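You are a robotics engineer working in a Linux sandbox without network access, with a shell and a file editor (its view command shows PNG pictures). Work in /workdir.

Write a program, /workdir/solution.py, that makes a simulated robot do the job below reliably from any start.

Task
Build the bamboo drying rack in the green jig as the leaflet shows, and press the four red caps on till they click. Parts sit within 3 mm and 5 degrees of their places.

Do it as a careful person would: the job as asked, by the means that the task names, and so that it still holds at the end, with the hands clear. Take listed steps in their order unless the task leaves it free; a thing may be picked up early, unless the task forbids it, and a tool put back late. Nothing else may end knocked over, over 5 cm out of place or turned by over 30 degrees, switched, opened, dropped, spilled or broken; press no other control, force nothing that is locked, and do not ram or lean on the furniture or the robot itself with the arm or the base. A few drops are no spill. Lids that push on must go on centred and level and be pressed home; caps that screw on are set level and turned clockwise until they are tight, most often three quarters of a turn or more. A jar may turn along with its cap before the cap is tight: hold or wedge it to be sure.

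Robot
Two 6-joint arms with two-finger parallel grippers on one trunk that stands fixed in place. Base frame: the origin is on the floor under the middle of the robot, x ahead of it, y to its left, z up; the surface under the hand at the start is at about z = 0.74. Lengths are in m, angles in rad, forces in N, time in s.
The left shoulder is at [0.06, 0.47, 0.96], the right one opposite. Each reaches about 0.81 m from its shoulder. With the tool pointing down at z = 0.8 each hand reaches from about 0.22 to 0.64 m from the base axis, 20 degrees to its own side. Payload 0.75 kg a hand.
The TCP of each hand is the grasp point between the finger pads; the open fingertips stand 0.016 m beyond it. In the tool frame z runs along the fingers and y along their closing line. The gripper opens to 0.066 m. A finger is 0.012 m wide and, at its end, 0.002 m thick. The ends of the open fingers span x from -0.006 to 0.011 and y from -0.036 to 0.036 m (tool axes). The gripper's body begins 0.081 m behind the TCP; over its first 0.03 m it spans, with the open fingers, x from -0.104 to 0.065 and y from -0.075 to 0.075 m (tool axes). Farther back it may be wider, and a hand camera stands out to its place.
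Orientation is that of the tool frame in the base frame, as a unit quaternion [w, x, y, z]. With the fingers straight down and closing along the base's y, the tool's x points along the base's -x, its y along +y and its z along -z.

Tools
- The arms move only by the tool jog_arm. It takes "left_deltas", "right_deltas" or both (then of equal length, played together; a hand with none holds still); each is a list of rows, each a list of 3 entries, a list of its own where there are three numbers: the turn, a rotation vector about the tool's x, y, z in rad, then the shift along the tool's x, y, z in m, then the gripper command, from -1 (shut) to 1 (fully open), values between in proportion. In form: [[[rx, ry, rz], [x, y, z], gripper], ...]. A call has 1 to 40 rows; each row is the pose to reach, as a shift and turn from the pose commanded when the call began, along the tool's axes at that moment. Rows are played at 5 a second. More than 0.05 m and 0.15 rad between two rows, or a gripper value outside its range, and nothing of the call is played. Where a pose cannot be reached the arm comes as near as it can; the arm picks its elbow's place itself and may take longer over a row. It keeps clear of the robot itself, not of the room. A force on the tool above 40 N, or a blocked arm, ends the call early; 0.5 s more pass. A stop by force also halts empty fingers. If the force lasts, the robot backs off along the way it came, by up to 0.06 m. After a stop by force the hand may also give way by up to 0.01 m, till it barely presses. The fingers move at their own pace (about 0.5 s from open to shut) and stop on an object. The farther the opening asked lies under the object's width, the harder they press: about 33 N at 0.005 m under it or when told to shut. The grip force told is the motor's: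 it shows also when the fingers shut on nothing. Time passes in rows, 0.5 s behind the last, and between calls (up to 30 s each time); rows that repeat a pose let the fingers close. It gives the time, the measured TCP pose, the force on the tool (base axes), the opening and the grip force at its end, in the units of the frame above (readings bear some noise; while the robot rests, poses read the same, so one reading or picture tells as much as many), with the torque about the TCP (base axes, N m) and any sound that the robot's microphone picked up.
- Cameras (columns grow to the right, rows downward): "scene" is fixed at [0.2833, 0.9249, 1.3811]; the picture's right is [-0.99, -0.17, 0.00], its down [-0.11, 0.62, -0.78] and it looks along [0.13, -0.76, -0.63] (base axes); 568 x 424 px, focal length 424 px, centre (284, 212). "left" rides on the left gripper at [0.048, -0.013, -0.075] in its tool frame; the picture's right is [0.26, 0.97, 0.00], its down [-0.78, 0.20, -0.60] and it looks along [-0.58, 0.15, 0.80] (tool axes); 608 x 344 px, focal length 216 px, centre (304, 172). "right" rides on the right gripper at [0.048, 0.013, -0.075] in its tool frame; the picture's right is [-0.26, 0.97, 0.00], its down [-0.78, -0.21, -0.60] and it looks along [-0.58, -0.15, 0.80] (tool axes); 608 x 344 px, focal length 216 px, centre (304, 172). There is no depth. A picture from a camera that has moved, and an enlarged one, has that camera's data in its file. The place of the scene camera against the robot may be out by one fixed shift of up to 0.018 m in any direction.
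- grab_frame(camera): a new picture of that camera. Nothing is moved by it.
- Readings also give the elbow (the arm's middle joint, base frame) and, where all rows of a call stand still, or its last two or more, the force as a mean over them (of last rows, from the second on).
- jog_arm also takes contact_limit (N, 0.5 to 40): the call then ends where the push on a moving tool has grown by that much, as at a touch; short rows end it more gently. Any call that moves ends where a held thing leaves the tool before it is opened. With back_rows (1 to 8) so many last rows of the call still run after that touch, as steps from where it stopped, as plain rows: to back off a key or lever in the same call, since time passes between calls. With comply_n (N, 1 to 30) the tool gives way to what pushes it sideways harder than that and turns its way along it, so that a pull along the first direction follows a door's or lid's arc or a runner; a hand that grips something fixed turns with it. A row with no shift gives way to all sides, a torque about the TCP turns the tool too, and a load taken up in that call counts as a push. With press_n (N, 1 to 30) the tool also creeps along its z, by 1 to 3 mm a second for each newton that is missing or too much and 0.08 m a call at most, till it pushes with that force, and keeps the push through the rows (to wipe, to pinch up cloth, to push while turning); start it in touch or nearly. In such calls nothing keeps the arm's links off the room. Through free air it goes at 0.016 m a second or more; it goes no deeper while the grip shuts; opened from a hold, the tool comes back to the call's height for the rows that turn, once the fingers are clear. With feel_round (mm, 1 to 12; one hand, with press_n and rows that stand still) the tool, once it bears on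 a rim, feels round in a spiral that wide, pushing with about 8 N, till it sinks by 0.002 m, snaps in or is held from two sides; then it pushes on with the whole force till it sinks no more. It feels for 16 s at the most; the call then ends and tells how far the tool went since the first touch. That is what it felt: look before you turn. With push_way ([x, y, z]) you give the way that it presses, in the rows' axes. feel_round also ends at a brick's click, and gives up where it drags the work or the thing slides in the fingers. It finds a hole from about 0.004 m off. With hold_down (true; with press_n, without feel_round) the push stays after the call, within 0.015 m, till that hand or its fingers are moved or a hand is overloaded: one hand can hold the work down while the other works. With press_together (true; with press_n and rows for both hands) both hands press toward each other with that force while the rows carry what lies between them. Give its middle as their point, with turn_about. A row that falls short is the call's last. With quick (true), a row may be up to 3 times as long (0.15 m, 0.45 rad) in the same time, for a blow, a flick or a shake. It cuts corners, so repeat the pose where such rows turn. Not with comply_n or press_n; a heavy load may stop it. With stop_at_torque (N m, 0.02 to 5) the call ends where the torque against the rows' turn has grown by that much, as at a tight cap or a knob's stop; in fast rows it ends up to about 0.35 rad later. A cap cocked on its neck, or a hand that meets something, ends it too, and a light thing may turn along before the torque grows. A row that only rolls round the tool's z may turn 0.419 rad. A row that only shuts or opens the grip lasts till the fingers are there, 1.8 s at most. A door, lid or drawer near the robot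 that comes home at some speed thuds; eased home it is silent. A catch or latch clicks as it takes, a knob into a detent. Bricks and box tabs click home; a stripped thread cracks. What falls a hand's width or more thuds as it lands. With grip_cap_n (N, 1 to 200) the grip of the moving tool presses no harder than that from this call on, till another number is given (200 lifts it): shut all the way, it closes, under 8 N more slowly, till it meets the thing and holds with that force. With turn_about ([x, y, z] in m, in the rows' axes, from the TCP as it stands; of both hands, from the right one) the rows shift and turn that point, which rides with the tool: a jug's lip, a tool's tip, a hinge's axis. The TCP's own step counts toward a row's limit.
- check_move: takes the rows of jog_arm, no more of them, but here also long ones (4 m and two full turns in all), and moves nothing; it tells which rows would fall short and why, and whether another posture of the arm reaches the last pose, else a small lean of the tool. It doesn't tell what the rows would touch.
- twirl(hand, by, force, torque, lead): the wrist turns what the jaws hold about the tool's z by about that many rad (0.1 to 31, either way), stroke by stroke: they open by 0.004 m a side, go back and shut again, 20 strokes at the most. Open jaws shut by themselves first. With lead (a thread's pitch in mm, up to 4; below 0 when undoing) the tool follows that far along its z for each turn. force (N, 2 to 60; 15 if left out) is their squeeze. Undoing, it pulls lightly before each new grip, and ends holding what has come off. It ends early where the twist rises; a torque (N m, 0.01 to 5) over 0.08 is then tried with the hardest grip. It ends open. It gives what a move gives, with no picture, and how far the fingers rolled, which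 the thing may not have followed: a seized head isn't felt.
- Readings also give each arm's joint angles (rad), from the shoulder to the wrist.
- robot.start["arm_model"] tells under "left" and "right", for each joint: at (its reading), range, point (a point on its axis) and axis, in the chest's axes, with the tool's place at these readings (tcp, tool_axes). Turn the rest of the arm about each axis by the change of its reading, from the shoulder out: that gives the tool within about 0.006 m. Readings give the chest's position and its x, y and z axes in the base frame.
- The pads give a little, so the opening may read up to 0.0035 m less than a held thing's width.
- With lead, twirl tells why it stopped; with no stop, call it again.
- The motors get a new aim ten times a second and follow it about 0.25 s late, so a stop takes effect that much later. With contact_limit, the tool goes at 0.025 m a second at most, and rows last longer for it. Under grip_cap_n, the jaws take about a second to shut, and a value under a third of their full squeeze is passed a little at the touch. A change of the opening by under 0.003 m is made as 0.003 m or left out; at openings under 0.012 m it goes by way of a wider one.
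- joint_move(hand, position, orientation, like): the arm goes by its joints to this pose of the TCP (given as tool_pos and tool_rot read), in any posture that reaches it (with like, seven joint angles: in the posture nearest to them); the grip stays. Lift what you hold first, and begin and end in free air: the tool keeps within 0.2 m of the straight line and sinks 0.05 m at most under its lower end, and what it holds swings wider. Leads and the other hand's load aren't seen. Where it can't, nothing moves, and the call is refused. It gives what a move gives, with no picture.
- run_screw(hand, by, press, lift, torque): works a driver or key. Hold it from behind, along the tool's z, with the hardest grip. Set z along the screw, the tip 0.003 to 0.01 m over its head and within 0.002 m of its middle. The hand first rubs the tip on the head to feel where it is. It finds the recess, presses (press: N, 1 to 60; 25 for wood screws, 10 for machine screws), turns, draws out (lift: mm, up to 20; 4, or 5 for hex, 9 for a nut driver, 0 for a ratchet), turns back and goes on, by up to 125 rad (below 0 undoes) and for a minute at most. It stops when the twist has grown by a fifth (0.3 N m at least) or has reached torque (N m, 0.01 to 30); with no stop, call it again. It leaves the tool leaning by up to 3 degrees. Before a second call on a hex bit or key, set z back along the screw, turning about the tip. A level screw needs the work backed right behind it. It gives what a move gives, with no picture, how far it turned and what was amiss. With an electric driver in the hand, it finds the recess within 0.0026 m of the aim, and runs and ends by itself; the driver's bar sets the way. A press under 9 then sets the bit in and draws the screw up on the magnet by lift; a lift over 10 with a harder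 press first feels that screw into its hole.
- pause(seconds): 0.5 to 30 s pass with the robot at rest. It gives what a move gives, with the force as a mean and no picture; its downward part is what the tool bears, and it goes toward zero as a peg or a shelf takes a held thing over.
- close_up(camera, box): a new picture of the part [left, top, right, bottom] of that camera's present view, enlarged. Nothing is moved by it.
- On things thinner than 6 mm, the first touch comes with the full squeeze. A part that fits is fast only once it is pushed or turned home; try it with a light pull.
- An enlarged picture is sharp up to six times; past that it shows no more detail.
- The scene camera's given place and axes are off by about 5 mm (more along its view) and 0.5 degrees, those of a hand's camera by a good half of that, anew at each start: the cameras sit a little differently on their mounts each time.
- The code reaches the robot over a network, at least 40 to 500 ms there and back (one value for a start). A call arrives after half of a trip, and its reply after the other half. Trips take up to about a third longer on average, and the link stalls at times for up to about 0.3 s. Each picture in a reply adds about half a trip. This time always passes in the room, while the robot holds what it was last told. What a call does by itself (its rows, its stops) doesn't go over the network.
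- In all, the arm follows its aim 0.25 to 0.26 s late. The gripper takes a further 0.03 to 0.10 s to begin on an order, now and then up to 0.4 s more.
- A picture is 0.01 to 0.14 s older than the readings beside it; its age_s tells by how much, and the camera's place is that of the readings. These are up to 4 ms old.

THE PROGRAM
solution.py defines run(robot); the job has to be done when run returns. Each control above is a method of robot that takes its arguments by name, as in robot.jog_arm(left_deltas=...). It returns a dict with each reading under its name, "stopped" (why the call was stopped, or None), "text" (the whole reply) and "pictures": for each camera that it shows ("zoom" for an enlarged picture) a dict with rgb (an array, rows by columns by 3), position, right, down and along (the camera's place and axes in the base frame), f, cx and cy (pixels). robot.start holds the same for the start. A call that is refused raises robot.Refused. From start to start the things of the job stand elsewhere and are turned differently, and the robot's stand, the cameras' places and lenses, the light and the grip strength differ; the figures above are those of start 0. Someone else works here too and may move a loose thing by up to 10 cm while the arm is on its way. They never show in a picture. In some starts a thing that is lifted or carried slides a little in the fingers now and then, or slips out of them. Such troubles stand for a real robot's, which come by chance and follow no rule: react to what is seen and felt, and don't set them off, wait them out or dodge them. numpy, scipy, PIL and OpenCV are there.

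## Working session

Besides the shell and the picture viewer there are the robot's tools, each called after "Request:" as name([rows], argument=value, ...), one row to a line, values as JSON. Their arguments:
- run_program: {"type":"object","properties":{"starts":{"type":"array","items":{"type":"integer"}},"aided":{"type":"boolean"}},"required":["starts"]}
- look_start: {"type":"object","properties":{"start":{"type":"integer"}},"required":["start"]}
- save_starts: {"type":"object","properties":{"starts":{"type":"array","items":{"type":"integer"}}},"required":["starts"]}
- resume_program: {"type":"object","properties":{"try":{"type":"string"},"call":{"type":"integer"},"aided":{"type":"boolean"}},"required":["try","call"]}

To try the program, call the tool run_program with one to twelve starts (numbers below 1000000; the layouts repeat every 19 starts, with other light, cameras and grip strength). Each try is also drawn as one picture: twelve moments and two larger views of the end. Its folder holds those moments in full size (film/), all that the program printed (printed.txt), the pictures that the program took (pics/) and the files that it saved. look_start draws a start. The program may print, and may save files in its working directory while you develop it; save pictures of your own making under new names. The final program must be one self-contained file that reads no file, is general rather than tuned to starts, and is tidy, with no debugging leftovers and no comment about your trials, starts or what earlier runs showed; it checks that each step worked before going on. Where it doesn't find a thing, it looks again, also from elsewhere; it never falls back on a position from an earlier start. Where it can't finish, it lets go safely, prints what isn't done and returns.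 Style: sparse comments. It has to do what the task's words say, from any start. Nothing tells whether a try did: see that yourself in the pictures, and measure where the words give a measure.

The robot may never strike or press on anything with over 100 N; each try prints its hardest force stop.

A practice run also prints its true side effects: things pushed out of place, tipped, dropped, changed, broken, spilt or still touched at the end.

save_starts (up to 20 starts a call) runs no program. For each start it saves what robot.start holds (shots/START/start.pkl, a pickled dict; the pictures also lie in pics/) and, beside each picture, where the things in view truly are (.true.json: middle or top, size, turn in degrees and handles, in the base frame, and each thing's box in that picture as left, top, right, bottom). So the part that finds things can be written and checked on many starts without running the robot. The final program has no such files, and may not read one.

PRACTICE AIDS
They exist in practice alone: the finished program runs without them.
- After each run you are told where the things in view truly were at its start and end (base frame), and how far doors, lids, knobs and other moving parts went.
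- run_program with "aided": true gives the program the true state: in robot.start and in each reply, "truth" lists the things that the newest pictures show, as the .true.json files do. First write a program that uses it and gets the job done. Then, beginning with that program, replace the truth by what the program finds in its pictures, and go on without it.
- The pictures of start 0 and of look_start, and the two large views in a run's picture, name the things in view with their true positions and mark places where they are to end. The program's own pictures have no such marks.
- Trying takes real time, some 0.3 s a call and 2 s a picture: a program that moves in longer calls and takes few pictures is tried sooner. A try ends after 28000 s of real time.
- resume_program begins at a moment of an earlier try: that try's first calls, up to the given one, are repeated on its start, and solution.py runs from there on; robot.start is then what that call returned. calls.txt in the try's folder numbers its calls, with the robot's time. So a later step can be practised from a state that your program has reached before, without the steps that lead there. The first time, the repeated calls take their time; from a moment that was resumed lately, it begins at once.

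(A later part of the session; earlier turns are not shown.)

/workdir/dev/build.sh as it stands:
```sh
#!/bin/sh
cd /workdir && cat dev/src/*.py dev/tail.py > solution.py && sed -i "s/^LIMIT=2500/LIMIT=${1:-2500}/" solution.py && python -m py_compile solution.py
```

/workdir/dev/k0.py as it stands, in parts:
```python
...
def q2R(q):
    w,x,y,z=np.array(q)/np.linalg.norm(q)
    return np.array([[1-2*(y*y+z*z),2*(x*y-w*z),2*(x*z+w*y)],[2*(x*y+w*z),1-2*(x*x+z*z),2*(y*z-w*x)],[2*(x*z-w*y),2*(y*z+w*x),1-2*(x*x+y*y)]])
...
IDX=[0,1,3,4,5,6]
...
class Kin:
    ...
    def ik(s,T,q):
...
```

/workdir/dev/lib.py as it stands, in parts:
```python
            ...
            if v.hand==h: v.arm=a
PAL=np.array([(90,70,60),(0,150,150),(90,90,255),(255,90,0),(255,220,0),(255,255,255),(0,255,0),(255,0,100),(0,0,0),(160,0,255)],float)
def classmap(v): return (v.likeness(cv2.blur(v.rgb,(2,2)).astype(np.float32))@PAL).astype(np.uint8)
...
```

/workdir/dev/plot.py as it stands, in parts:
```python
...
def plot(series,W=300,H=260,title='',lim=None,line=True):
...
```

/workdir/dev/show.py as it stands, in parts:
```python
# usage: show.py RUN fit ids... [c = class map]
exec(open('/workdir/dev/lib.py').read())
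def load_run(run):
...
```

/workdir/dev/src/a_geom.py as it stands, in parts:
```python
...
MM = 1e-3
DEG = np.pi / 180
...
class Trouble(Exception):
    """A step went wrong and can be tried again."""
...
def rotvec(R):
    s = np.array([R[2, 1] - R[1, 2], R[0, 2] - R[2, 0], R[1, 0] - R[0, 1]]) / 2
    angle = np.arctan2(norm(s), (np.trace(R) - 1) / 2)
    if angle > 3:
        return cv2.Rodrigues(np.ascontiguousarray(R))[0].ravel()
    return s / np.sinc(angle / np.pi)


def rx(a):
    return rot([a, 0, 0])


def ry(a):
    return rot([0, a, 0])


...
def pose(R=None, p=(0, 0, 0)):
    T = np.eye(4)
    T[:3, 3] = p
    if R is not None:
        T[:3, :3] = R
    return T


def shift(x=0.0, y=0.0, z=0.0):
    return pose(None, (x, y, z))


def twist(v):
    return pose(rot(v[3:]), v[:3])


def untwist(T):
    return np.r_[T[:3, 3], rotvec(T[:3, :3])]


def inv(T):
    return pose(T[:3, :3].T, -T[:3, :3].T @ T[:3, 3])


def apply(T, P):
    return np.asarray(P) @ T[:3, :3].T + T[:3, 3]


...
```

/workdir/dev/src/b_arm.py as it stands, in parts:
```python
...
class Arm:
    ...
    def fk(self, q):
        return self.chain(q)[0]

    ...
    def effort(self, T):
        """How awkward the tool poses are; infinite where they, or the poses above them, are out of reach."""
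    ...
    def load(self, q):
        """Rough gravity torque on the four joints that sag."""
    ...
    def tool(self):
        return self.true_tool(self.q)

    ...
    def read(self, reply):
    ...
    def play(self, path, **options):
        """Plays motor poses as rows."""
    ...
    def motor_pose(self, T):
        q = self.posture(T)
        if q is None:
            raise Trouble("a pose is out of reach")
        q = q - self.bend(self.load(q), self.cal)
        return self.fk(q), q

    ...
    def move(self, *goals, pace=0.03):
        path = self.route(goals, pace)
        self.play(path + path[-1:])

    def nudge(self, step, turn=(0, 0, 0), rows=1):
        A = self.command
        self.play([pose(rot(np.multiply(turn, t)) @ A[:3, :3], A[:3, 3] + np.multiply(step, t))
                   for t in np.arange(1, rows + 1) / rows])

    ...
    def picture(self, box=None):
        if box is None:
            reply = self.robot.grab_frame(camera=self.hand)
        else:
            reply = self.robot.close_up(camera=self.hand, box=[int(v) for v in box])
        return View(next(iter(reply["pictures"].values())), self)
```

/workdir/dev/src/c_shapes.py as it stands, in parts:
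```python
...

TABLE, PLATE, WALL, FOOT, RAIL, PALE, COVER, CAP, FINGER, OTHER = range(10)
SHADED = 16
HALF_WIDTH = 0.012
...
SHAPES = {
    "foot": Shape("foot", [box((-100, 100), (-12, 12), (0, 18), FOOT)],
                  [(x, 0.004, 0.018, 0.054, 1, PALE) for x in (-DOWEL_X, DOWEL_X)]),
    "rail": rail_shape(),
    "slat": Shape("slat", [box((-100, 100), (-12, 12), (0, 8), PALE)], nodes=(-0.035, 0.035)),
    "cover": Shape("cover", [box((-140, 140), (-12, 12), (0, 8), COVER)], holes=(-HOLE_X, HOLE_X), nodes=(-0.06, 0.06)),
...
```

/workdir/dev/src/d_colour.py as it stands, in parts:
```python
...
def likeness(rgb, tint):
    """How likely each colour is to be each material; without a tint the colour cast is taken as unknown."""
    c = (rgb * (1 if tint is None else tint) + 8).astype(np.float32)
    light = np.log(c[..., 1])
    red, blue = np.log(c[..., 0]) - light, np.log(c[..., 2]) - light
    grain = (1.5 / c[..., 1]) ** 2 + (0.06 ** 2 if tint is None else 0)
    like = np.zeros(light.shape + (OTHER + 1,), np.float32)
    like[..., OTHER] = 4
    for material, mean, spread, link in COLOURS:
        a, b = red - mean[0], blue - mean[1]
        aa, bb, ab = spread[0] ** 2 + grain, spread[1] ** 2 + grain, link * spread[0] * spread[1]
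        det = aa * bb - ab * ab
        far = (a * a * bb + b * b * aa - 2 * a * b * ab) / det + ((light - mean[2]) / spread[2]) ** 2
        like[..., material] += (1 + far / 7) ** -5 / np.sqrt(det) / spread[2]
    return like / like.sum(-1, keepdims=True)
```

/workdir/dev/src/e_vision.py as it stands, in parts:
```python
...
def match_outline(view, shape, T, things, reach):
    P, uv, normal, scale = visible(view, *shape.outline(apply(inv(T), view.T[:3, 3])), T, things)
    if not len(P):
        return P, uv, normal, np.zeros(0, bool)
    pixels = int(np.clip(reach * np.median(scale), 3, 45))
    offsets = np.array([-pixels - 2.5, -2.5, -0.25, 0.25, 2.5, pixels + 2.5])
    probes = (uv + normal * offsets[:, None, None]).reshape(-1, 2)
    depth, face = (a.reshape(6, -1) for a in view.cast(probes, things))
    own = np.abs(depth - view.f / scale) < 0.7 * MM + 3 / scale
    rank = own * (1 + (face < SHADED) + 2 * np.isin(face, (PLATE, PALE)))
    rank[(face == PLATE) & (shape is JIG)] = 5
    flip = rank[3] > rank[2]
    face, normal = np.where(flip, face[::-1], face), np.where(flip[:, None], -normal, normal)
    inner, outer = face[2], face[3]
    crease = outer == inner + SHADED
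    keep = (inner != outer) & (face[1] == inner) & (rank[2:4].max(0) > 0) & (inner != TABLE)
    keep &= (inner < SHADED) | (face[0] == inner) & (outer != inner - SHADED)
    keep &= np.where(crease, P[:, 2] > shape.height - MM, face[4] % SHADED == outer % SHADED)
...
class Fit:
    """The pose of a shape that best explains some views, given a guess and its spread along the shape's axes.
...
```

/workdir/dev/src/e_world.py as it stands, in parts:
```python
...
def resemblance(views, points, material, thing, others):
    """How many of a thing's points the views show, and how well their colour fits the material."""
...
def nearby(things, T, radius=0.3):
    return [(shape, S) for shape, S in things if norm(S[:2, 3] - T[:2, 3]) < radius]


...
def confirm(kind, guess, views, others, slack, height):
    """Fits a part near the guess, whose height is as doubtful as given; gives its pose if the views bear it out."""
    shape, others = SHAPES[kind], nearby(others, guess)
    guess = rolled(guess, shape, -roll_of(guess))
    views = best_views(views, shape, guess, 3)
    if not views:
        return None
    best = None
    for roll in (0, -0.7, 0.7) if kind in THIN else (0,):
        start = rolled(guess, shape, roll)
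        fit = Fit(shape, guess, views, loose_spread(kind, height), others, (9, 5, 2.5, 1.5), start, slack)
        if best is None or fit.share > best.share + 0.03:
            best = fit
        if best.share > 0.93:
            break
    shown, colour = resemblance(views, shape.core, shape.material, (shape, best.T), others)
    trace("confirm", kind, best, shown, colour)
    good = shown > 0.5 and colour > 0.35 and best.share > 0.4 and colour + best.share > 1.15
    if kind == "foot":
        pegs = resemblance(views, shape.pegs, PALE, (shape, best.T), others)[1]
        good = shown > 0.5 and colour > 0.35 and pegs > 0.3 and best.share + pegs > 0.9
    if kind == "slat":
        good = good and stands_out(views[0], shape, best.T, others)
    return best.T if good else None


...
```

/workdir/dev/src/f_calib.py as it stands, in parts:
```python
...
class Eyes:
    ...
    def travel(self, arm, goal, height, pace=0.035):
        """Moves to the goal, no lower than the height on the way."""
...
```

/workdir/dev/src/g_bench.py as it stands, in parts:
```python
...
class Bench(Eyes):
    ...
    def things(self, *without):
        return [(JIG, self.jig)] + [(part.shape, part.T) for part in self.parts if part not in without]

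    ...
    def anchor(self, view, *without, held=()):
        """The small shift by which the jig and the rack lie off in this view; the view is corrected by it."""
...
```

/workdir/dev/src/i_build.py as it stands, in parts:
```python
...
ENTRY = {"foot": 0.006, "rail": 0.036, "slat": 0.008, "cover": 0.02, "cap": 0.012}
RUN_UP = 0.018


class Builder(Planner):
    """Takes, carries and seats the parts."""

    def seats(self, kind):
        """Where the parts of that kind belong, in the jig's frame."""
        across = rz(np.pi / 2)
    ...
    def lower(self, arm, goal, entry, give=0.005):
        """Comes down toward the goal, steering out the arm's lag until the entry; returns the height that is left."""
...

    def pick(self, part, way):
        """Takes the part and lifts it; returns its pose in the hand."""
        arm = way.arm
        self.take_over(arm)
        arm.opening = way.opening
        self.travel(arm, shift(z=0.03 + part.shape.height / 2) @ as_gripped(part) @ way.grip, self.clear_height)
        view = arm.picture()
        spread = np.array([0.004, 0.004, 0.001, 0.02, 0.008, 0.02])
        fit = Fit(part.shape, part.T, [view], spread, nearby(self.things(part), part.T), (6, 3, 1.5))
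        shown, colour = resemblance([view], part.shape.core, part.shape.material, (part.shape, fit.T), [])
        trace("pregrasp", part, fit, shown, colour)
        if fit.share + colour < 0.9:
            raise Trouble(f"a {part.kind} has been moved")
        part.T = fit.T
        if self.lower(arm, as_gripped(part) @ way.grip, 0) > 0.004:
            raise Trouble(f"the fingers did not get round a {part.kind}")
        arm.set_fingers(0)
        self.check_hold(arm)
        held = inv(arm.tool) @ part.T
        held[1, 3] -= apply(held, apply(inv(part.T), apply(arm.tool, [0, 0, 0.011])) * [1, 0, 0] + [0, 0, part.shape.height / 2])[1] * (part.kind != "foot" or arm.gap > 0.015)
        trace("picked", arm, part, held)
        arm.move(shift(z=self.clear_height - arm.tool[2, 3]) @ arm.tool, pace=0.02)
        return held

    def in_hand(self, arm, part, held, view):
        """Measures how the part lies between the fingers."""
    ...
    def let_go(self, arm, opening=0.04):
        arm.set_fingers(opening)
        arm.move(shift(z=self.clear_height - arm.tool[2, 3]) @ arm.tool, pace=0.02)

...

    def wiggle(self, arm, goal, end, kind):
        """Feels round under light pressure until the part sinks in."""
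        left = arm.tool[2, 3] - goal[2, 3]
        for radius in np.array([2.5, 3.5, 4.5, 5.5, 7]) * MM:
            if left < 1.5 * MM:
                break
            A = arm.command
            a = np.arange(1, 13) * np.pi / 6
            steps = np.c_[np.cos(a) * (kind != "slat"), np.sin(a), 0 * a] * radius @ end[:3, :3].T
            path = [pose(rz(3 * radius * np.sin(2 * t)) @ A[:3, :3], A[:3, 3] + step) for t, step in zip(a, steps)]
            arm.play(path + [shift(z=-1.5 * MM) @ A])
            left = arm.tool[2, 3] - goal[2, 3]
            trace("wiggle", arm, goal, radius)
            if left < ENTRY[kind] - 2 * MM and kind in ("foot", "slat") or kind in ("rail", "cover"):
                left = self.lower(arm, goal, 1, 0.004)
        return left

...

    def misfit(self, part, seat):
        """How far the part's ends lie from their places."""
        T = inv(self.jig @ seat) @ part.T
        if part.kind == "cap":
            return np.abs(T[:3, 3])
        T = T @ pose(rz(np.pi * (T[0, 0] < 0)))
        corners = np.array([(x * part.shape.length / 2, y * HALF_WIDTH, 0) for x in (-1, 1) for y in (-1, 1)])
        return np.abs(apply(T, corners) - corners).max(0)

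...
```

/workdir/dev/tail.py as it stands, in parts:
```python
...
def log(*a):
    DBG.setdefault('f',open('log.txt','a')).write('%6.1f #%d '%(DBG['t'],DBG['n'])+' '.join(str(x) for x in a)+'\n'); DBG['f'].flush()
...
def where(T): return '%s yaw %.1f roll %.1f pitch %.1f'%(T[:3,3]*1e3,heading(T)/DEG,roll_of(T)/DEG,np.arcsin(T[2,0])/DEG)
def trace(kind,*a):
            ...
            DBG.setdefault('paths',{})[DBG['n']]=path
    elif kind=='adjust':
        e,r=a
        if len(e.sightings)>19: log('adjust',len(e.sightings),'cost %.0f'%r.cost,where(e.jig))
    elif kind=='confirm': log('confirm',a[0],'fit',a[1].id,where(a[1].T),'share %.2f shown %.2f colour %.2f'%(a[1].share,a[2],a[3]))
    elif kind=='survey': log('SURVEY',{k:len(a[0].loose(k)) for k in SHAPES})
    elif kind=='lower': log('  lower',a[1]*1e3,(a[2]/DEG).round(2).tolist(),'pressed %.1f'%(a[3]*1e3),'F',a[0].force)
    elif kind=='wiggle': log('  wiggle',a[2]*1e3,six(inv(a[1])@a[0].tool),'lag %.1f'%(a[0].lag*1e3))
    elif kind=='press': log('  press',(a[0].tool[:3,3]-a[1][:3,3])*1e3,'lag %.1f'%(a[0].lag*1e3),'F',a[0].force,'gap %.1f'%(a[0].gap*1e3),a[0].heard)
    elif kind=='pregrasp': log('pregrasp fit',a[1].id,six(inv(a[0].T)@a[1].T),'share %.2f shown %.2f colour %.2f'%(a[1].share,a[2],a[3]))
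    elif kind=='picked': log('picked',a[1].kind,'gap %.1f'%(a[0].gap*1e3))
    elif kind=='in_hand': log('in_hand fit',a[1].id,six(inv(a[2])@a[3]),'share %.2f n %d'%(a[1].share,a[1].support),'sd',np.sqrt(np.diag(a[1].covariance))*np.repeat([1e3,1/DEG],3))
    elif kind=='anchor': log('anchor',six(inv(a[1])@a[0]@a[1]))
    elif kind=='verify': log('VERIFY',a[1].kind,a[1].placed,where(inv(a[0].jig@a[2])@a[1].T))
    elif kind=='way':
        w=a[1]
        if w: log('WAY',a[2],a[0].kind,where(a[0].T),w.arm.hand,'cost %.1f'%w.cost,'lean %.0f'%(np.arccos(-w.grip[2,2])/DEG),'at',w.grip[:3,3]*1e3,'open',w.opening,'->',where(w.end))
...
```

View /workdir/pics/a.png

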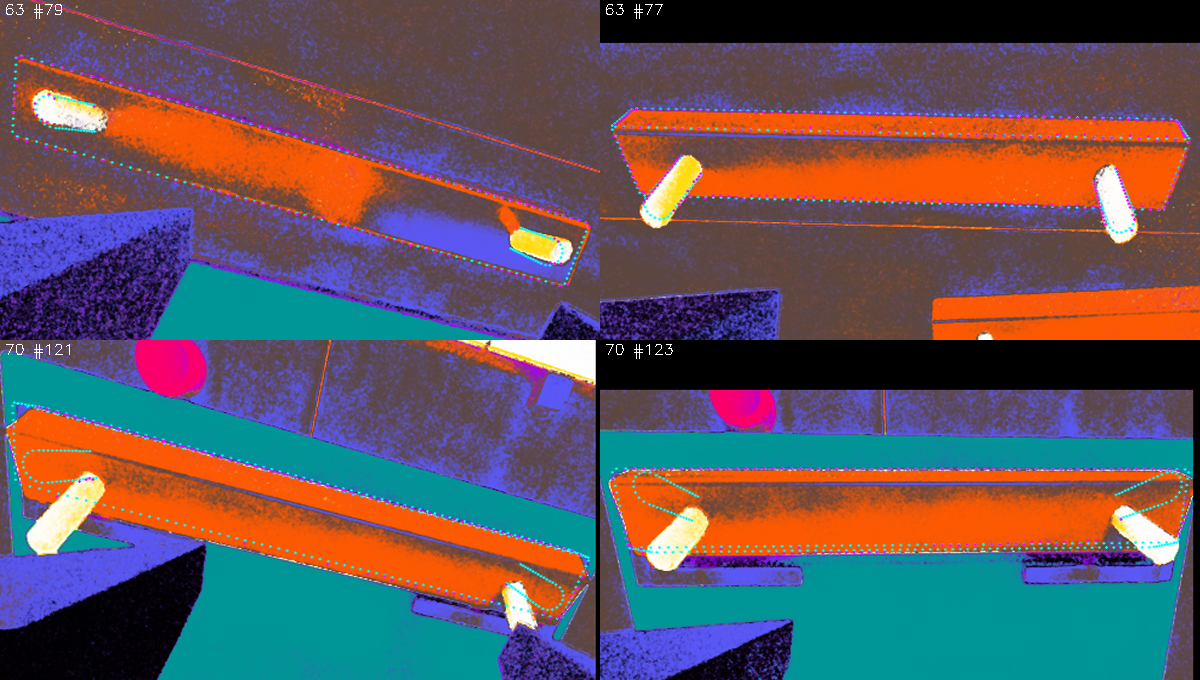

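```bash
cd /workdir && python - <<'E'
import re
def sub(f,a,b,n=1):
    s=open(f).read(); assert a in s,(f,a); open(f,'w').write(s.replace(a,b) if n==0 else s.replace(a,b,n))
open('dev/ed.py','w').write('''def sub(f,a,b,n=1):
    import glob
    f=glob.glob('/workdir/dev/src/'+f+'*')[0] if len(f)<4 else f
    s=open(f).read(); assert a in s,(f,a); open(f,'w').write(s.replace(a,b) if n==0 else s.replace(a,b,n))
def between(f,a,b,new):
    import glob
    f=glob.glob('/workdir/dev/src/'+f+'*')[0] if len(f)<4 else f
    s=open(f).read(); i=s.index(a); j=s.index(b,i+1) if b else len(s); open(f,'w').write(s[:i]+new+s[j:])
''')
exec(open('dev/ed.py').read())
sub('c_',"CAP, FINGER, OTHER = range(10)","CAP, FINGER, DOWEL, OTHER = range(11)")
sub('c_',"0.054, 1, PALE)","0.054, 1, DOWEL)")
sub('d_',"    return like / like.sum(-1, keepdims=True)","    like /= like.sum(-1, keepdims=True)\n    like[..., DOWEL] = like[..., PALE] + like[..., RAIL]\n    return like")
sub('e_v',"(PLATE, PALE))","(PLATE, PALE, DOWEL))")
sub('e_w',"shape.pegs, PALE,","shape.pegs, DOWEL,")
sub('dev/lib.py',"(0,0,0),(160,0,255)","(0,0,0),(0,0,0),(160,0,255)")
between('i_',"        view = arm.picture()\n        spread = np.array([0.004","        if self.lower(arm, as_gripped",'''        self.check_place(arm, part)
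''')
sub('i_',"    def pick(self",'''    def check_place(self, arm, part):
        """Makes sure, from just above it, that the part still lies where it was measured."""
        view = arm.picture()
        spread = np.array([0.001, 0.002, 0.001, 0.02, 0.005, 0.01])
        fit = Fit(part.shape, part.T, [view], spread, nearby(self.things(part), part.T), (4, 2))
        shown, colour = resemblance([view], part.shape.core, part.shape.material, (part.shape, fit.T), [])
        trace("pregrasp", part, fit, shown, colour)
        if fit.share + colour < 0.8 or np.abs(apply(inv(part.T) @ fit.T, part.shape.core) - part.shape.core)[:, 1].max() > 0.0035:
            raise Trouble(f"a {part.kind} has been moved")

    def pick(self''')
between('i_',"    def wiggle(self","    def misfit(self",'''    def tipped(self, arm, kind, end, held):
        """Tool poses that take the part in with one corner first, slide it up to the walls and lay it flat."""
        paths = []
        for side in (-1, 1):
            signs = np.array([np.sign(inv(held)[0, 3]), side, 1])
            corner = signs * [SHAPES[kind].length / 2, HALF_WIDTH, 0]
            paths.append([end @ shift(*corner + signs * at * MM) @ pose(ry(signs[0] * pitch * DEG) @ rx(-side * roll * DEG))
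                          @ shift(*-corner) @ inv(held) for *at, roll, pitch in SLIDES[kind]])
        return paths

    def slide_in(self, arm, path):
        offset = arm.command @ inv(arm.tool)
        offset[:2, 3] += ((arm.tool - arm.command @ np.eye(4))[:2, 3] + (arm.motor_pose(arm.tool)[0] - arm.tool)[:2, 3])
        for T in path:
            A, B = arm.command, offset @ T
            step = untwist(inv(A) @ B)
            arm.play([A @ twist(step * t) for t in (0.25, 0.5, 0.75, 1)])
            trace("slide", arm, T)

    def wiggle(self, arm, goal, end, kind):
        """Feels round under light pressure until the part sinks in."""
        left = arm.tool[2, 3] - goal[2, 3]
        for radius in np.array([3, 4, 5]) * MM:
            if left < 1.5 * MM:
                break
            A = arm.command
            a = np.arange(1, 13) * np.pi / 6
            steps = np.c_[np.cos(a), np.sin(a), 0 * a] * radius
            arm.play([shift(*step) @ A for step in steps] + [A])
            trace("wiggle", arm, goal, radius)
            left = self.lower(arm, goal, 1, 0.002)
        return left

    def press(self, arm, goal):
        arm.heard = ""
        for _ in range(14):
            arm.nudge([0, 0, -0.006], rows=2)
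            trace("press", arm, goal)
            if "click" in arm.heard:
                break

    def seat(self, part, way, held):
        arm, kind, entry = way.arm, part.kind, ENTRY[part.kind]
        side = None
        if kind in SLIDES:
            side = int(np.argmin([arm.effort(path[0]) for path in self.tipped(arm, kind, way.end, held)]))

        def first(end):
            return end @ inv(held) if side is None else self.tipped(arm, kind, end, held)[side][0]

        self.travel(arm, shift(z=entry + 0.05) @ first(way.end), self.clear_height)
        held = self.in_hand(arm, part, held, arm.picture())
        arm.move(shift(z=entry + RUN_UP) @ first(way.end), pace=0.015)
        view = arm.picture()
        held = self.in_hand(arm, part, held, view)
        off = self.anchor(view, part, held=[(part.shape, view.tool() @ held)])
        trace("anchor", off, way.end)
        goal = first(off @ way.end)
        self.lower(arm, goal, entry + 0.5 * MM if side is None else 0)
        if kind == "cap":
            self.press(arm, goal)
        elif side is None:
            self.wiggle(arm, goal, way.end, kind)
        else:
            self.slide_in(arm, self.tipped(arm, kind, off @ way.end, held)[side][1:])
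        part.T = inv(off) @ arm.tool @ held
        trace("seated", arm, part, way.end)
        if arm.lag > 0.006:
            arm.nudge([0, 0, arm.lag - 0.004], rows=4)
        self.let_go(arm)

''')
sub('i_',"RUN_UP = 0.018\n",'''RUN_UP = 0.018
# The way of a tipped part's lowest corner: x, y and z in mm, roll and pitch in degrees.
SLIDES = {
    "foot": [(-3.5, -3.5, 2, 12, 2.3), (6, -3.5, 0.5, 12, 2.3), (4, -3.5, 0.5, 12, 0), (2, 6, 0, 12, 0), (2, 5, -2, 0, 0),
             (0, 0, -2, 0, 0)],
    "slat": [(0, -3.5, 4, 12, 0), (0, 6, 0, 12, 0), (0, 5, -2, 0, 0), (0, 0, -2, 0, 0)],
}
''')
sub('i_',"np.sign(inv(held)[0, 3])","1 if inv(held)[0, 3] > 0 else -1")
between('i_',"        offset = arm.command @ inv(arm.tool)","    def wiggle",'''        sag = arm.command[2, 3] - arm.fk(arm.q)[2, 3]
        for T in path:
            A, B = arm.command, shift(z=sag) @ arm.motor_pose(T)[0]
            step = untwist(inv(A) @ B)
            arm.play([A @ twist(step * t) for t in (0.25, 0.5, 0.75, 1)])
            trace("slide", arm, T)

''')
sub('dev/tail.py',"    elif kind=='press':","""    elif kind=='slide': log('  slide',(a[0].tool[:3,3]-a[1][:3,3])*1e3,rotvec(a[0].tool[:3,:3]@a[1][:3,:3].T)/DEG,'lag %.1f'%(a[0].lag*1e3),'F',a[0].force)
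    elif kind=='seated': log('seated',a[1].kind,where(inv(a[2])@a[1].T),'lag %.1f'%(a[0].lag*1e3))
    elif kind=='press':""")
E
dev/build.sh 1200
```

```text
(no output)
```

Request:
run_program(starts=[11])

```text
start 11: the program ran to its end; ended at 538 s after 321 calls; force stops 1, the hardest at 40 N; side effects: none; picture: runs/015_start11/film.png
truly, at the start (base frame, m): dowelled foot middle [0.633, 0.24, 0.767], turned -175.0 degrees; notched rail middle [0.41, 0.32, 0.748], turned -3.0 degrees; green cover strip middle [0.435, 0.437, 0.756], turned 0.0 degrees; dowelled foot middle [0.563, 0.126, 0.767], turned 180.0 degrees; notched rail middle [0.41, 0.38, 0.748], turned -5.0 degrees; green cover strip middle [0.436, 0.491, 0.756], turned 4.0 degrees; bamboo slat middle [0.405, -0.092, 0.756], turned 0.0 degrees; bamboo slat middle [0.386, -0.149, 0.756], turned 5.0 degrees; bamboo slat middle [0.405, -0.2, 0.756], turned 0.0 degrees; bamboo slat middle [0.402, -0.266, 0.756], turned 0.0 degrees; bamboo slat middle [0.38, -0.312, 0.756], turned 2.0 degrees; dowel cap middle [0.628, -0.124, 0.749], turned -136.0 degrees; dowel cap middle [0.47, -0.05, 0.749], turned -128.0 degrees; dowel cap middle [0.583, -0.199, 0.749], turned -103.0 degrees; dowel cap middle [0.597, -0.263, 0.749], turned 68.0 degrees; red cracker pack middle [0.36, -0.425, 0.75], turned -2.0 degrees
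truly, at the end (base frame, m): dowelled foot middle [0.426, -0.062, 0.756], turned 90.0 degrees; notched rail middle [0.41, 0.32, 0.748], turned -3.0 degrees; green cover strip middle [0.435, 0.437, 0.756], turned 0.0 degrees; dowelled foot middle [0.41, -0.006, 0.779], turned -90.0 degrees; notched rail middle [0.41, 0.38, 0.748], turned -5.0 degrees; green cover strip middle [0.436, 0.491, 0.756], turned 4.0 degrees; bamboo slat middle [0.405, -0.105, 0.756], turned -2.0 degrees; bamboo slat middle [0.386, -0.149, 0.756], turned 5.0 degrees; bamboo slat middle [0.405, -0.2, 0.756], turned 0.0 degrees; bamboo slat middle [0.402, -0.266, 0.756], turned 0.0 degrees; bamboo slat middle [0.38, -0.312, 0.756], turned 2.0 degrees; dowel cap middle [0.628, -0.124, 0.749], turned -136.0 degrees; dowel cap middle [0.471, -0.059, 0.749], turned -131.0 degrees; dowel cap middle [0.583, -0.199, 0.749], turned -103.0 degrees; dowel cap middle [0.597, -0.263, 0.749], turned 68.0 degrees; yellow cracker pack middle [0.36, -0.515, 0.75], turned 2.0 degrees
197 a foot is not where it was expected
276 the left arm stopped: stopped in row 4 (left hand): the force on the tool passed its limit at 40 N (the readings are from after the stop); the commanded pose is now the measured one
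331 a foot is not where it was expected
534 Stopped: no foot was found. Not done: foot, rail, rail, slat, slat, slat, slat, slat, cover, cover, cap, cap, cap, cap.
cpu 34
```

```bash
cd /workdir && grep -v "confirm \(rail\|slat\|cover\|cap\)" runs/015_start11/log.txt | sed -n '4,62p' | cut -c1-170
```

```text
 123.4 #74 confirm foot fit 49 [561.3 130.4 738.2] yaw -90.2 roll 0.1 pitch -0.2 share 0.60 shown 0.95 colour 0.88
 123.4 #74 SURVEY {'foot': 2, 'rail': 2, 'slat': 5, 'cover': 2, 'cap': 4}
 138.9 #79 confirm foot fit 63 [560.1 130.3 737.7] yaw -90.6 roll -0.1 pitch 0.2 share 0.59 shown 0.97 colour 0.66
 138.9 #79 WAY direct foot [560.1 130.3 737.7] yaw -90.6 roll -0.1 pitch 0.2 left cost 1.7 lean 25 at [-5.1  0.  20. ] open 0.044 -> [406.9  -4.2 751.6] yaw 0.0 roll 0.0 
 143.8 #81 pregrasp fit 64 [ 0.7 -1.2  0.3] mm [-1.1 -0.2  0.2] deg share 0.60 shown 0.65 colour 0.48
 143.8 #81   lower [ -2.    2.2 -45.2] [0.41, 0.17, 0.17] pressed 0.0 F [ 0.9 -1.2  2.5]
 145.4 #82   lower [ -0.7   1.1 -38.3] [0.33, -0.01, -0.05] pressed -1.0 F [ 1.6 -0.4  1.2]
 146.4 #83   lower [  0.3   0.3 -33.3] [0.17, 0.03, -0.11] pressed 1.0 F [ 0.  -0.9  3.1]
 147.4 #84   lower [  1.1  -0.4 -25.2] [-0.09, -0.05, 0.07] pressed -1.7 F [-7.8  3.   2. ]
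 148.4 #85   lower [  2.1  -1.1 -18.2] [-0.33, -0.52, -0.02] pressed -1.1 F [-9.2  4.7  2.8]
 149.4 #86   lower [ -0.2  -0.  -13.3] [-0.06, 0.21, 0.17] pressed 1.2 F [-5.6  2.9  2.1]
 150.5 #87   lower [-0.2 -0.  -9.1] [0.02, 0.18, 0.23] pressed 0.9 F [-4.1  2.4  2.6]
 151.5 #88   lower [-0.9  0.4 -7. ] [0.09, 0.35, -0.05] pressed 1.3 F [-3.2  1.7  2.3]
 152.5 #89   lower [ 0.7  0.4 -2.5] [0.11, -0.16, -0.09] pressed -1.4 F [-7.3  2.3  2. ]
 153.5 #90   lower [ 1.2  0.4 -0.6] [0.09, -0.27, -0.06] pressed -0.5 F [-7.3  3.4  2.5]
 154.5 #91   lower [1.4 0.2 0.9] [0.06, -0.4, -0.05] pressed -0.6 F [-10.3   5.1   2.5]
 156.1 #92 picked foot gap 23.0
 158.3 #93 OFF left [11.9 -3.6 16.7] mm [ 1.9  0.9 -0.7] deg q [0.45, 0.9, 0.92, 0.48, 1.18, -1.27] rows 7 ["left joints allow a turn about the tool's z of: [1.745, -4.18
 162.4 #95 in_hand fit 65 [ 0.2 -0.4 -3.1] mm [-1.9  0.2 -0.2] deg share 0.90 n 56 sd [2.8 0.8 0.8 2.2 0.4 0.2]
 164.3 #97 in_hand fit 66 [ 0.6 -0.1 -0.1] mm [-0.3  0.  -0. ] deg share 0.83 n 53 sd [2.8 0.8 0.8 2.2 0.4 0.3]
 164.3 #97 anchor [ 0.  -0.3 -0.6] mm [-0.  0.  0.] deg
 164.3 #97   lower [ -1.9  -4.  -25.9] [-0.15, 0.09, -0.01] pressed 0.0 F [-4.1  6.3  1.4]
 165.8 #98   lower [ -0.9  -1.3 -20.5] [0.01, 0.1, -0.05] pressed 0.6 F [-3.1  5.8  2. ]
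 166.8 #99   lower [ -0.6  -0.9 -13.6] [-0.12, 0.07, -0.05] pressed -0.8 F [-3.8  6.5  2.1]
 167.8 #100   lower [-0.4  0.1 -9.5] [0.02, 0.1, -0.04] pressed 0.4 F [-3.3  7.2  1.8]
 168.8 #101   lower [-0.3  0.5 -7.3] [0.06, 0.14, 0.03] pressed 0.9 F [-2.4  6.   2.4]
 169.8 #102   lower [-0.4  0.6 -4.1] [0.03, 0.14, 0.02] pressed -0.3 F [-3.5  4.3  1.9]
 170.9 #103   lower [-0.8  1.3 -3.8] [0.26, 0.27, -0.06] pressed 1.2 F [-1.9  3.4  2.2]
 172.0 #104   lower [-0.4  1.2 -2.7] [0.28, 0.26, -0.33] pressed 1.1 F [0.3 0.5 2.2]
 173.0 #105   lower [ 0.7  1.7 -2.1] [0.32, -0.0, -0.03] pressed 1.5 F [-0.7  0.1  1.7]
 174.0 #106   lower [ 0.8  1.6 -1.7] [0.19, -0.01, 0.11] pressed 2.1 F [-2.8  3.5  3.1]
 175.0 #107   lower [ 0.7  1.5 -1.5] [0.18, -0.01, 0.1] pressed 2.9 F [-1.1  0.5  3.9]
 176.0 #108   lower [ 0.3  1.7 -0.5] [0.3, -0.03, 0.27] pressed 3.0 F [ 0.5 -0.9  3.2]
 177.0 #109   lower [0.4 1.1 0.4] [0.28, 0.01, 0.13] pressed 2.4 F [ 1.1 -2.3  5.1]
 178.6 #110   slide [ 9.  -1.1  1. ] [-0.4 -1.   0. ] lag 8.1 F [ 4.  -5.6  7.5]
 180.2 #111   slide [ 5.9 -0.9  4.6] [-0.6 -1.5 -0.1] lag 11.7 F [-3.5  6.9  8. ]
 181.9 #112   slide [ 3.9 -9.5  4.7] [-1.3 -1.6 -0.6] lag 11.9 F [ 4.5 -8.   8. ]
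 183.5 #113   slide [ 2.9 -5.2  6.6] [-1.3 -1.1 -0.3] lag 13.7 F [-3.9  6.   9. ]
 185.1 #114   slide [ 2.2 -1.9  6.4] [-0.3 -0.9 -0.2] lag 13.5 F [-8.6 13.1 13.3]
 185.1 #114 seated foot [ 2.6 -2.   4.5] yaw -0.2 roll -0.3 pitch 0.9 lag 13.5
 196.7 #121 confirm foot fit 70 [411.3  -5.1 754. ] yaw 0.0 roll -0.3 pitch 1.3 share 0.69 shown 1.00 colour 0.24
 196.7 #121 PRINT a foot is not where it was expected
 230.8 #142 confirm foot fit 71 [630.6 245.1 738.2] yaw -84.5 roll 0.2 pitch -0.1 share 0.75 shown 0.95 colour 0.96
 230.8 #142 confirm foot fit 72 [ 237.5 -463.4  739.4] yaw -90.0 roll 0.0 pitch -0.0 share 0.48 shown 0.90 colour 0.77
 230.8 #142 confirm foot fit 73 [412.9  -2.7 737. ] yaw -1.9 roll 0.2 pitch 0.4 share 0.55 shown 0.72 colour 0.68
 230.8 #142 SURVEY {'foot': 2, 'rail': 2, 'slat': 5, 'cover': 2, 'cap': 4}
 247.1 #147 confirm foot fit 87 [629.1 243.6 739.1] yaw -84.7 roll -0.5 pitch 0.9 share 0.71 shown 0.97 colour 0.77
 247.1 #147 WAY direct foot [629.1 243.6 739.1] yaw -84.7 roll -0.5 pitch 0.9 left cost 2.5 lean 30 at [-6.   0.  19.9] open 0.044 -> [406.9  -4.2 751.6] yaw 0.0 roll 0.0
 251.9 #149 pregrasp fit 88 [ 0.1 -0.5 -0.7] mm [-0.4 -0.1  0.4] deg share 0.63 shown 0.65 colour 0.80
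 251.9 #149   lower [ -1.    3.3 -44.6] [0.56, 0.12, -0.02] pressed 0.0 F [ 1.6 -0.6  1.8]
 253.4 #150   lower [ -0.1   2.3 -38.7] [0.23, -0.01, 0.13] pressed -0.0 F [-0.2 -0.1  2.4]
 254.4 #151   lower [  0.1   1.1 -32.7] [0.02, -0.01, 0.31] pressed -0.0 F [-2.   0.6  2.6]
 255.4 #152   lower [ -0.1  -0.4 -26.7] [0.09, 0.27, 0.08] pressed -0.1 F [ 1.  -0.2  2.6]
 256.4 #153   lower [  0.6  -0.5 -19.3] [0.01, -0.01, -0.08] pressed -1.4 F [-1.2 -0.2  1.6]
 257.5 #154   lower [  2.1  -1.1 -11.7] [-0.13, -0.54, -0.3] pressed -1.7 F [-7.7  1.4  2.6]
 258.5 #155   lower [ 0.9 -1.1 -7. ] [-0.21, -0.38, -0.31] pressed -0.8 F [-8.3  1.6  1.9]
 259.5 #156   lower [-0.4 -0.1 -3.7] [0.0, -0.25, 0.07] pressed -1.0 F [-12.4   1.6   2.4]
 260.5 #157   lower [-1.1 -0.4 -1.6] [-0.14, 0.2, 0.08] pressed -0.6 F [ 4.7 -0.9  0.8]
 261.5 #158   lower [-0.6  0.  -0.6] [0.17, 0.28, 0.16] pressed 0.5 F [ 4.1 -0.6  0.9]
```

```bash
cd /workdir && ls dev; for d in runs/00*; do echo $d $(ls $d | grep -v "film\|pics\|calls\|printed\|solution") $(wc -l < $d/calls.txt); done; sed -n 1,60p runs/009*/solution.py | grep -n "def \|#" | head; tail -60 runs/009*/solution.py | head -70
```

```text
F.npz
X.npz
build.sh
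cal.pkl
cal.py
cal2.pkl
cal2.py
cal3.py
collect.py
dims.py
e2.py
e3.py
e4.py
e5.py
e6.py
ed.py
fing.py
fr.py
fr2.py
fr3.py
gm.py
gm2.py
k0.py
lab.pkl
label.py
lib.py
meas.py
mont.py
plot.py
scat.py
show.py
src
t_det.py
t_one.py
tail.py
v0.py
runs/002_start0 14
runs/003_start9
runs/004_start0 62
runs/005_start0 log.pkl 63
runs/005_start2 log.pkl 63
runs/006_start1 log.pkl 37
runs/006_start9 log.pkl 37
runs/007_start3 log.pkl 71
runs/007_start5 log.pkl 71
runs/008_start5 log.pkl 257
runs/009_start5 280
3:def rot(v): return cv2.Rodrigues(np.asarray(v,float))[0]
4:def rvec(R): return cv2.Rodrigues(np.ascontiguousarray(R,float))[0].ravel()
5:def Rx(a): return rot([a,0,0])
6:def Ry(a): return rot([0,a,0])
7:def Rz(a): return rot([0,0,a])
8:def pose(R=None,p=(0,0,0)):
12:def inv(T): return pose(T[:3,:3].T,-T[:3,:3].T@T[:3,3])
13:def q2R(q):
18:def ortho(R):
21:    def __init__(s,start,h):
    return T
def inv(T): return pose(T[:3,:3].T,-T[:3,:3].T@T[:3,3])
def q2R(q):
    w,x,y,z=np.array(q)/np.linalg.norm(q)
    return np.array([[1-2*(y*y+z*z),2*(x*y-w*z),2*(x*z+w*y)],[2*(x*y+w*z),1-2*(x*x+z*z),2*(y*z-w*x)],[2*(x*z-w*y),2*(y*z+w*x),1-2*(x*x+y*y)]])
DOWN=np.diag([-1.,1,-1])
IDX=[0,1,3,4,5,6]
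def ortho(R):
    u,_,v=np.linalg.svd(R); return u@v
class Kin:
    def __init__(s,start,h):
        m=start['arm_model'][h]
        c=np.array(start['chest position']); A=np.array(start['chest axes']).T
        s.q0=np.array(m['at'])[IDX]; s.lim=np.array(m['range'])[IDX]
        s.pt=np.array(m['point'])[IDX]@A.T+c; s.ax=np.array(m['axis'])[IDX]@A.T
        s.ax/=np.linalg.norm(s.ax,axis=1)[:,None]
        s.T0=pose(ortho(A@np.array(m['tool_axes']).T),A@m['tcp']+c)
    def fk(s,q,full=False):
        T=np.eye(4); P=[];A=[]
        for i in range(6):
            P.append(T[:3,:3]@s.pt[i]+T[:3,3]); A.append(T[:3,:3]@s.ax[i])
            R=rot(s.ax[i]*(q[i]-s.q0[i])); T=T@pose(R,s.pt[i]-R@s.pt[i])
        T=T@s.T0
        if not full: return T
        P=np.array(P);A=np.array(A)
        return T,np.vstack([np.cross(A,T[:3,3]-P).T,A.T]),P,A
    def ik(s,T,q):
        q=np.array(q,float)
        for _ in range(40):
            F,J,_,_=s.fk(q,True)
            e=np.r_[T[:3,3]-F[:3,3],rvec(T[:3,:3]@F[:3,:3].T)]
            if np.abs(e).max()<1e-6: break
            d=np.linalg.solve(J.T@J+1e-6*np.eye(6),J.T@e); q+=d*min(1,0.4/np.abs(d).max())
        return q,np.abs(e).max()<1e-4 and (q>s.lim[:,0]).all() and (q<s.lim[:,1]).all()
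import pickle
def run(robot):
    s=robot.start; log=[]; h='left'
    K=Kin(s,h); st={'c':pose(q2R(s[h+'_tool_rot']),s[h+'_tool_pos'])}
    def go(T,hold=0,n=1):
        D=inv(st['c'])@T; rv=rvec(D[:3,:3]); d=D[:3,3]
        n=int(max(n,np.ceil(np.linalg.norm(d)/0.035),np.ceil(np.linalg.norm(rv)/0.13)))
        if np.linalg.norm(rv)<1e-5: rv=rv*0
        rows=[[(rv*i/n).tolist(),(d*i/n).tolist(),1] for i in range(1,n+1)]
        st['c']=T
        r=robot.jog_arm(left_deltas=rows+[rows[-1]]*hold)
        q=np.array(r[h+'_joint angles'])[IDX]; T=pose(q2R(r[h+'_tool_rot']),r[h+'_tool_pos'])
        F,J,_,_=K.fk(q,True); e=np.r_[T[:3,3]-F[:3,3],rvec(T[:3,:3]@F[:3,:3].T)]; w=1/np.r_[[6e-5]*3,[7e-4]*3]**2
        return K.fk(q+np.linalg.solve(J.T@(J*w[:,None])+np.eye(6)/8e-4**2,J.T@(w*e)))
    poses=[pose(Ry(-.0)@DOWN,[0.40,0.22,0.85]),pose(Rz(-1.57)@DOWN,[0.48,0.1,0.85]),pose(Ry(-.4)@DOWN,[0.40,0.0,0.85]),pose(Rz(-1.57)@DOWN,[0.33,0.3,0.85])]
    for mode,g,dz,thr in (('A',1.0,.0015,.004),('B',0.6,.0015,.004),('C',1.0,.0,.004),('D',0.7,.0015,.0),('E',0.6,.004,.004)):
      for T0 in poses:
        go(pose(None,[0,0,0.06])@T0); T=pose(None,[0,0,0.025])@T0; M=go(T); E=[]
        for it in range(12):
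            e=M[:3,3]-T[:3,3]; er=rvec(M[:3,:3]@T[:3,:3].T); E.append(np.r_[e*1e3,np.degrees(er)])
            c=st['c'].copy(); c[:2,3]-=g*e[:2]; c[2,3]-=dz; T[2,3]-=dz
            if abs(er[2])>thr or np.abs(er[:2]).max()>2*thr or it==0: c[:3,:3]=rot(-g*er)@c[:3,:3]
            M=go(c)
        E=np.array(E); log.append((mode,E))
      A=np.array([l[1] for l in log if l[0]==mode])
      print(mode,'rms xy',np.sqrt((A[:,:,:2]**2).mean((0,2))).round(2),'\n  yaw',np.sqrt((A[:,:,5]**2).mean(0)).round(2),'\n  tilt',np.sqrt((A[:,:,3:5]**2).mean((0,2))).round(2),'z',A[:,-1,2].round(1))bash: runs/003_start9/calls.txt: No such file or directory
```

```bash
cd /workdir && tail -22 runs/008_start5/solution.py; cat dev/fr3.py | head -40
```

```text
import pickle
def run(robot):
    s=robot.start; log=[]; h='left'
    K=Kin(s,h); st={'c':pose(q2R(s[h+'_tool_rot']),s[h+'_tool_pos'])}
    def go(T,hold=0,tag=None,n=1):
        D=inv(st['c'])@T; rv=rvec(D[:3,:3]); d=D[:3,3]
        n=int(max(n,np.ceil(np.linalg.norm(d)/0.035),np.ceil(np.linalg.norm(rv)/0.13)))
        rows=[[(rv*i/n).tolist(),(d*i/n).tolist(),1] for i in range(1,n+1)]
        st['c']=T
        r=robot.jog_arm(left_deltas=rows+[rows[-1]]*hold)
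        if tag: log.append((tag,T,{k:v for k,v in r.items() if k not in('pictures','text')}))
    T0=pose(Rz(-.3)@Ry(-.2)@DOWN,[0.42,0.17,0.86]); q0=K.ik(T0,K.q0)[0]
    go(T0,3)
    tri=list(range(12))+list(range(12,-12,-1))+list(range(-12,1))
    for j,stp in((5,.1),(0,.05),(4,.1)):
        for a in tri: go(K.fk(q0+np.eye(6)[j]*np.radians(a*stp)),0,'j%d'%j)
    for a in tri: go(pose(None,[0.0005*a,0,0])@T0,0,'x')
    for i in range(15):
        go(pose(None,[0,0,0.02])@T0); go(T0,0,'rep1')
    for i in range(15):
        go(pose(None,[0,0,0.02])@T0); go(T0,2,'rep8',8)
    pickle.dump(dict(start={k:v for k,v in s.items() if k!='pictures'},log=log,q0=q0),open('log.pkl','wb'))
import pickle,sys,glob; sys.path.insert(0,'/workdir/dev')
from k0 import *; from plot import *
d=pickle.load(open(sorted(glob.glob('runs/*/log.pkl'))[-1],'rb')); h='left'
K=Kin(d['start'],h); ims=[]
for tag in dict.fromkeys(l[0] for l in d['log']):
    Q=[];C=[]
    for t,Tc,r in d['log']:
        if t!=tag: continue
        q1=np.array(r[h+'_joint angles'])[IDX]; T=pose(q2R(r[h+'_tool_rot']),r[h+'_tool_pos']); q,_=K.ik(T,q1)
        Q.append(np.degrees((q+q1)/2-d['q0']));C.append(np.degrees(K.ik(Tc,q)[0]-d['q0']))
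    Q=np.array(Q);C=np.array(C);x=np.arange(len(Q))
    ims.append(np.hstack([plot([(x,C[:,j]),(x,Q[:,j])],300,170,tag+' joint %d'%j,lim=(0,len(x),-1.3,1.3)) for j in range(6)]))
cv2.imwrite('pics/a.png',np.vstack(ims))
```

```bash
cd /workdir && python - <<'E'
import pickle,sys,glob; sys.path.insert(0,'/workdir/dev')
from k0 import *; from plot import *
np.set_printoptions(precision=2,suppress=True,linewidth=200)
d=pickle.load(open('runs/008_start5/log.pkl','rb')); h='left'
K=Kin(d['start'],h); ims=[]
kp=np.array([43,265,227,10,37.1,10.4])
for tag in ('j5','j0','x'):
    Q=[];C=[];A=[]
    for t,Tc,r in d['log']:
        if t!=tag: continue
        q1=np.array(r[h+'_joint angles'])[IDX]; T=pose(q2R(r[h+'_tool_rot']),r[h+'_tool_pos']); q,_=K.ik(T,q1)
        J=K.fk(q,True)[1]; tau=-J.T@np.r_[r[h+'_wrist_force'],r[h+'_wrist_torque']]
        Q.append(np.degrees((q+q1)/2-d['q0']));C.append(np.degrees(K.ik(Tc,q)[0]-d['q0'])); A.append(Q[-1]+np.degrees(tau/kp))
    Q=np.array(Q);C=np.array(C);A=np.array(A);x=np.arange(len(Q))
    ims.append(np.hstack([plot([(x,C[:,j]),(x,Q[:,j])]+([(x,A[:,j])] if j in(1,2) else []),260,170,tag+' joint %d'%j,lim=(0,len(x),-1.3,1.3)) for j in range(6)]))
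cv2.imwrite('pics/a.png',np.vstack(ims))
E
```

```text
(no output)
```

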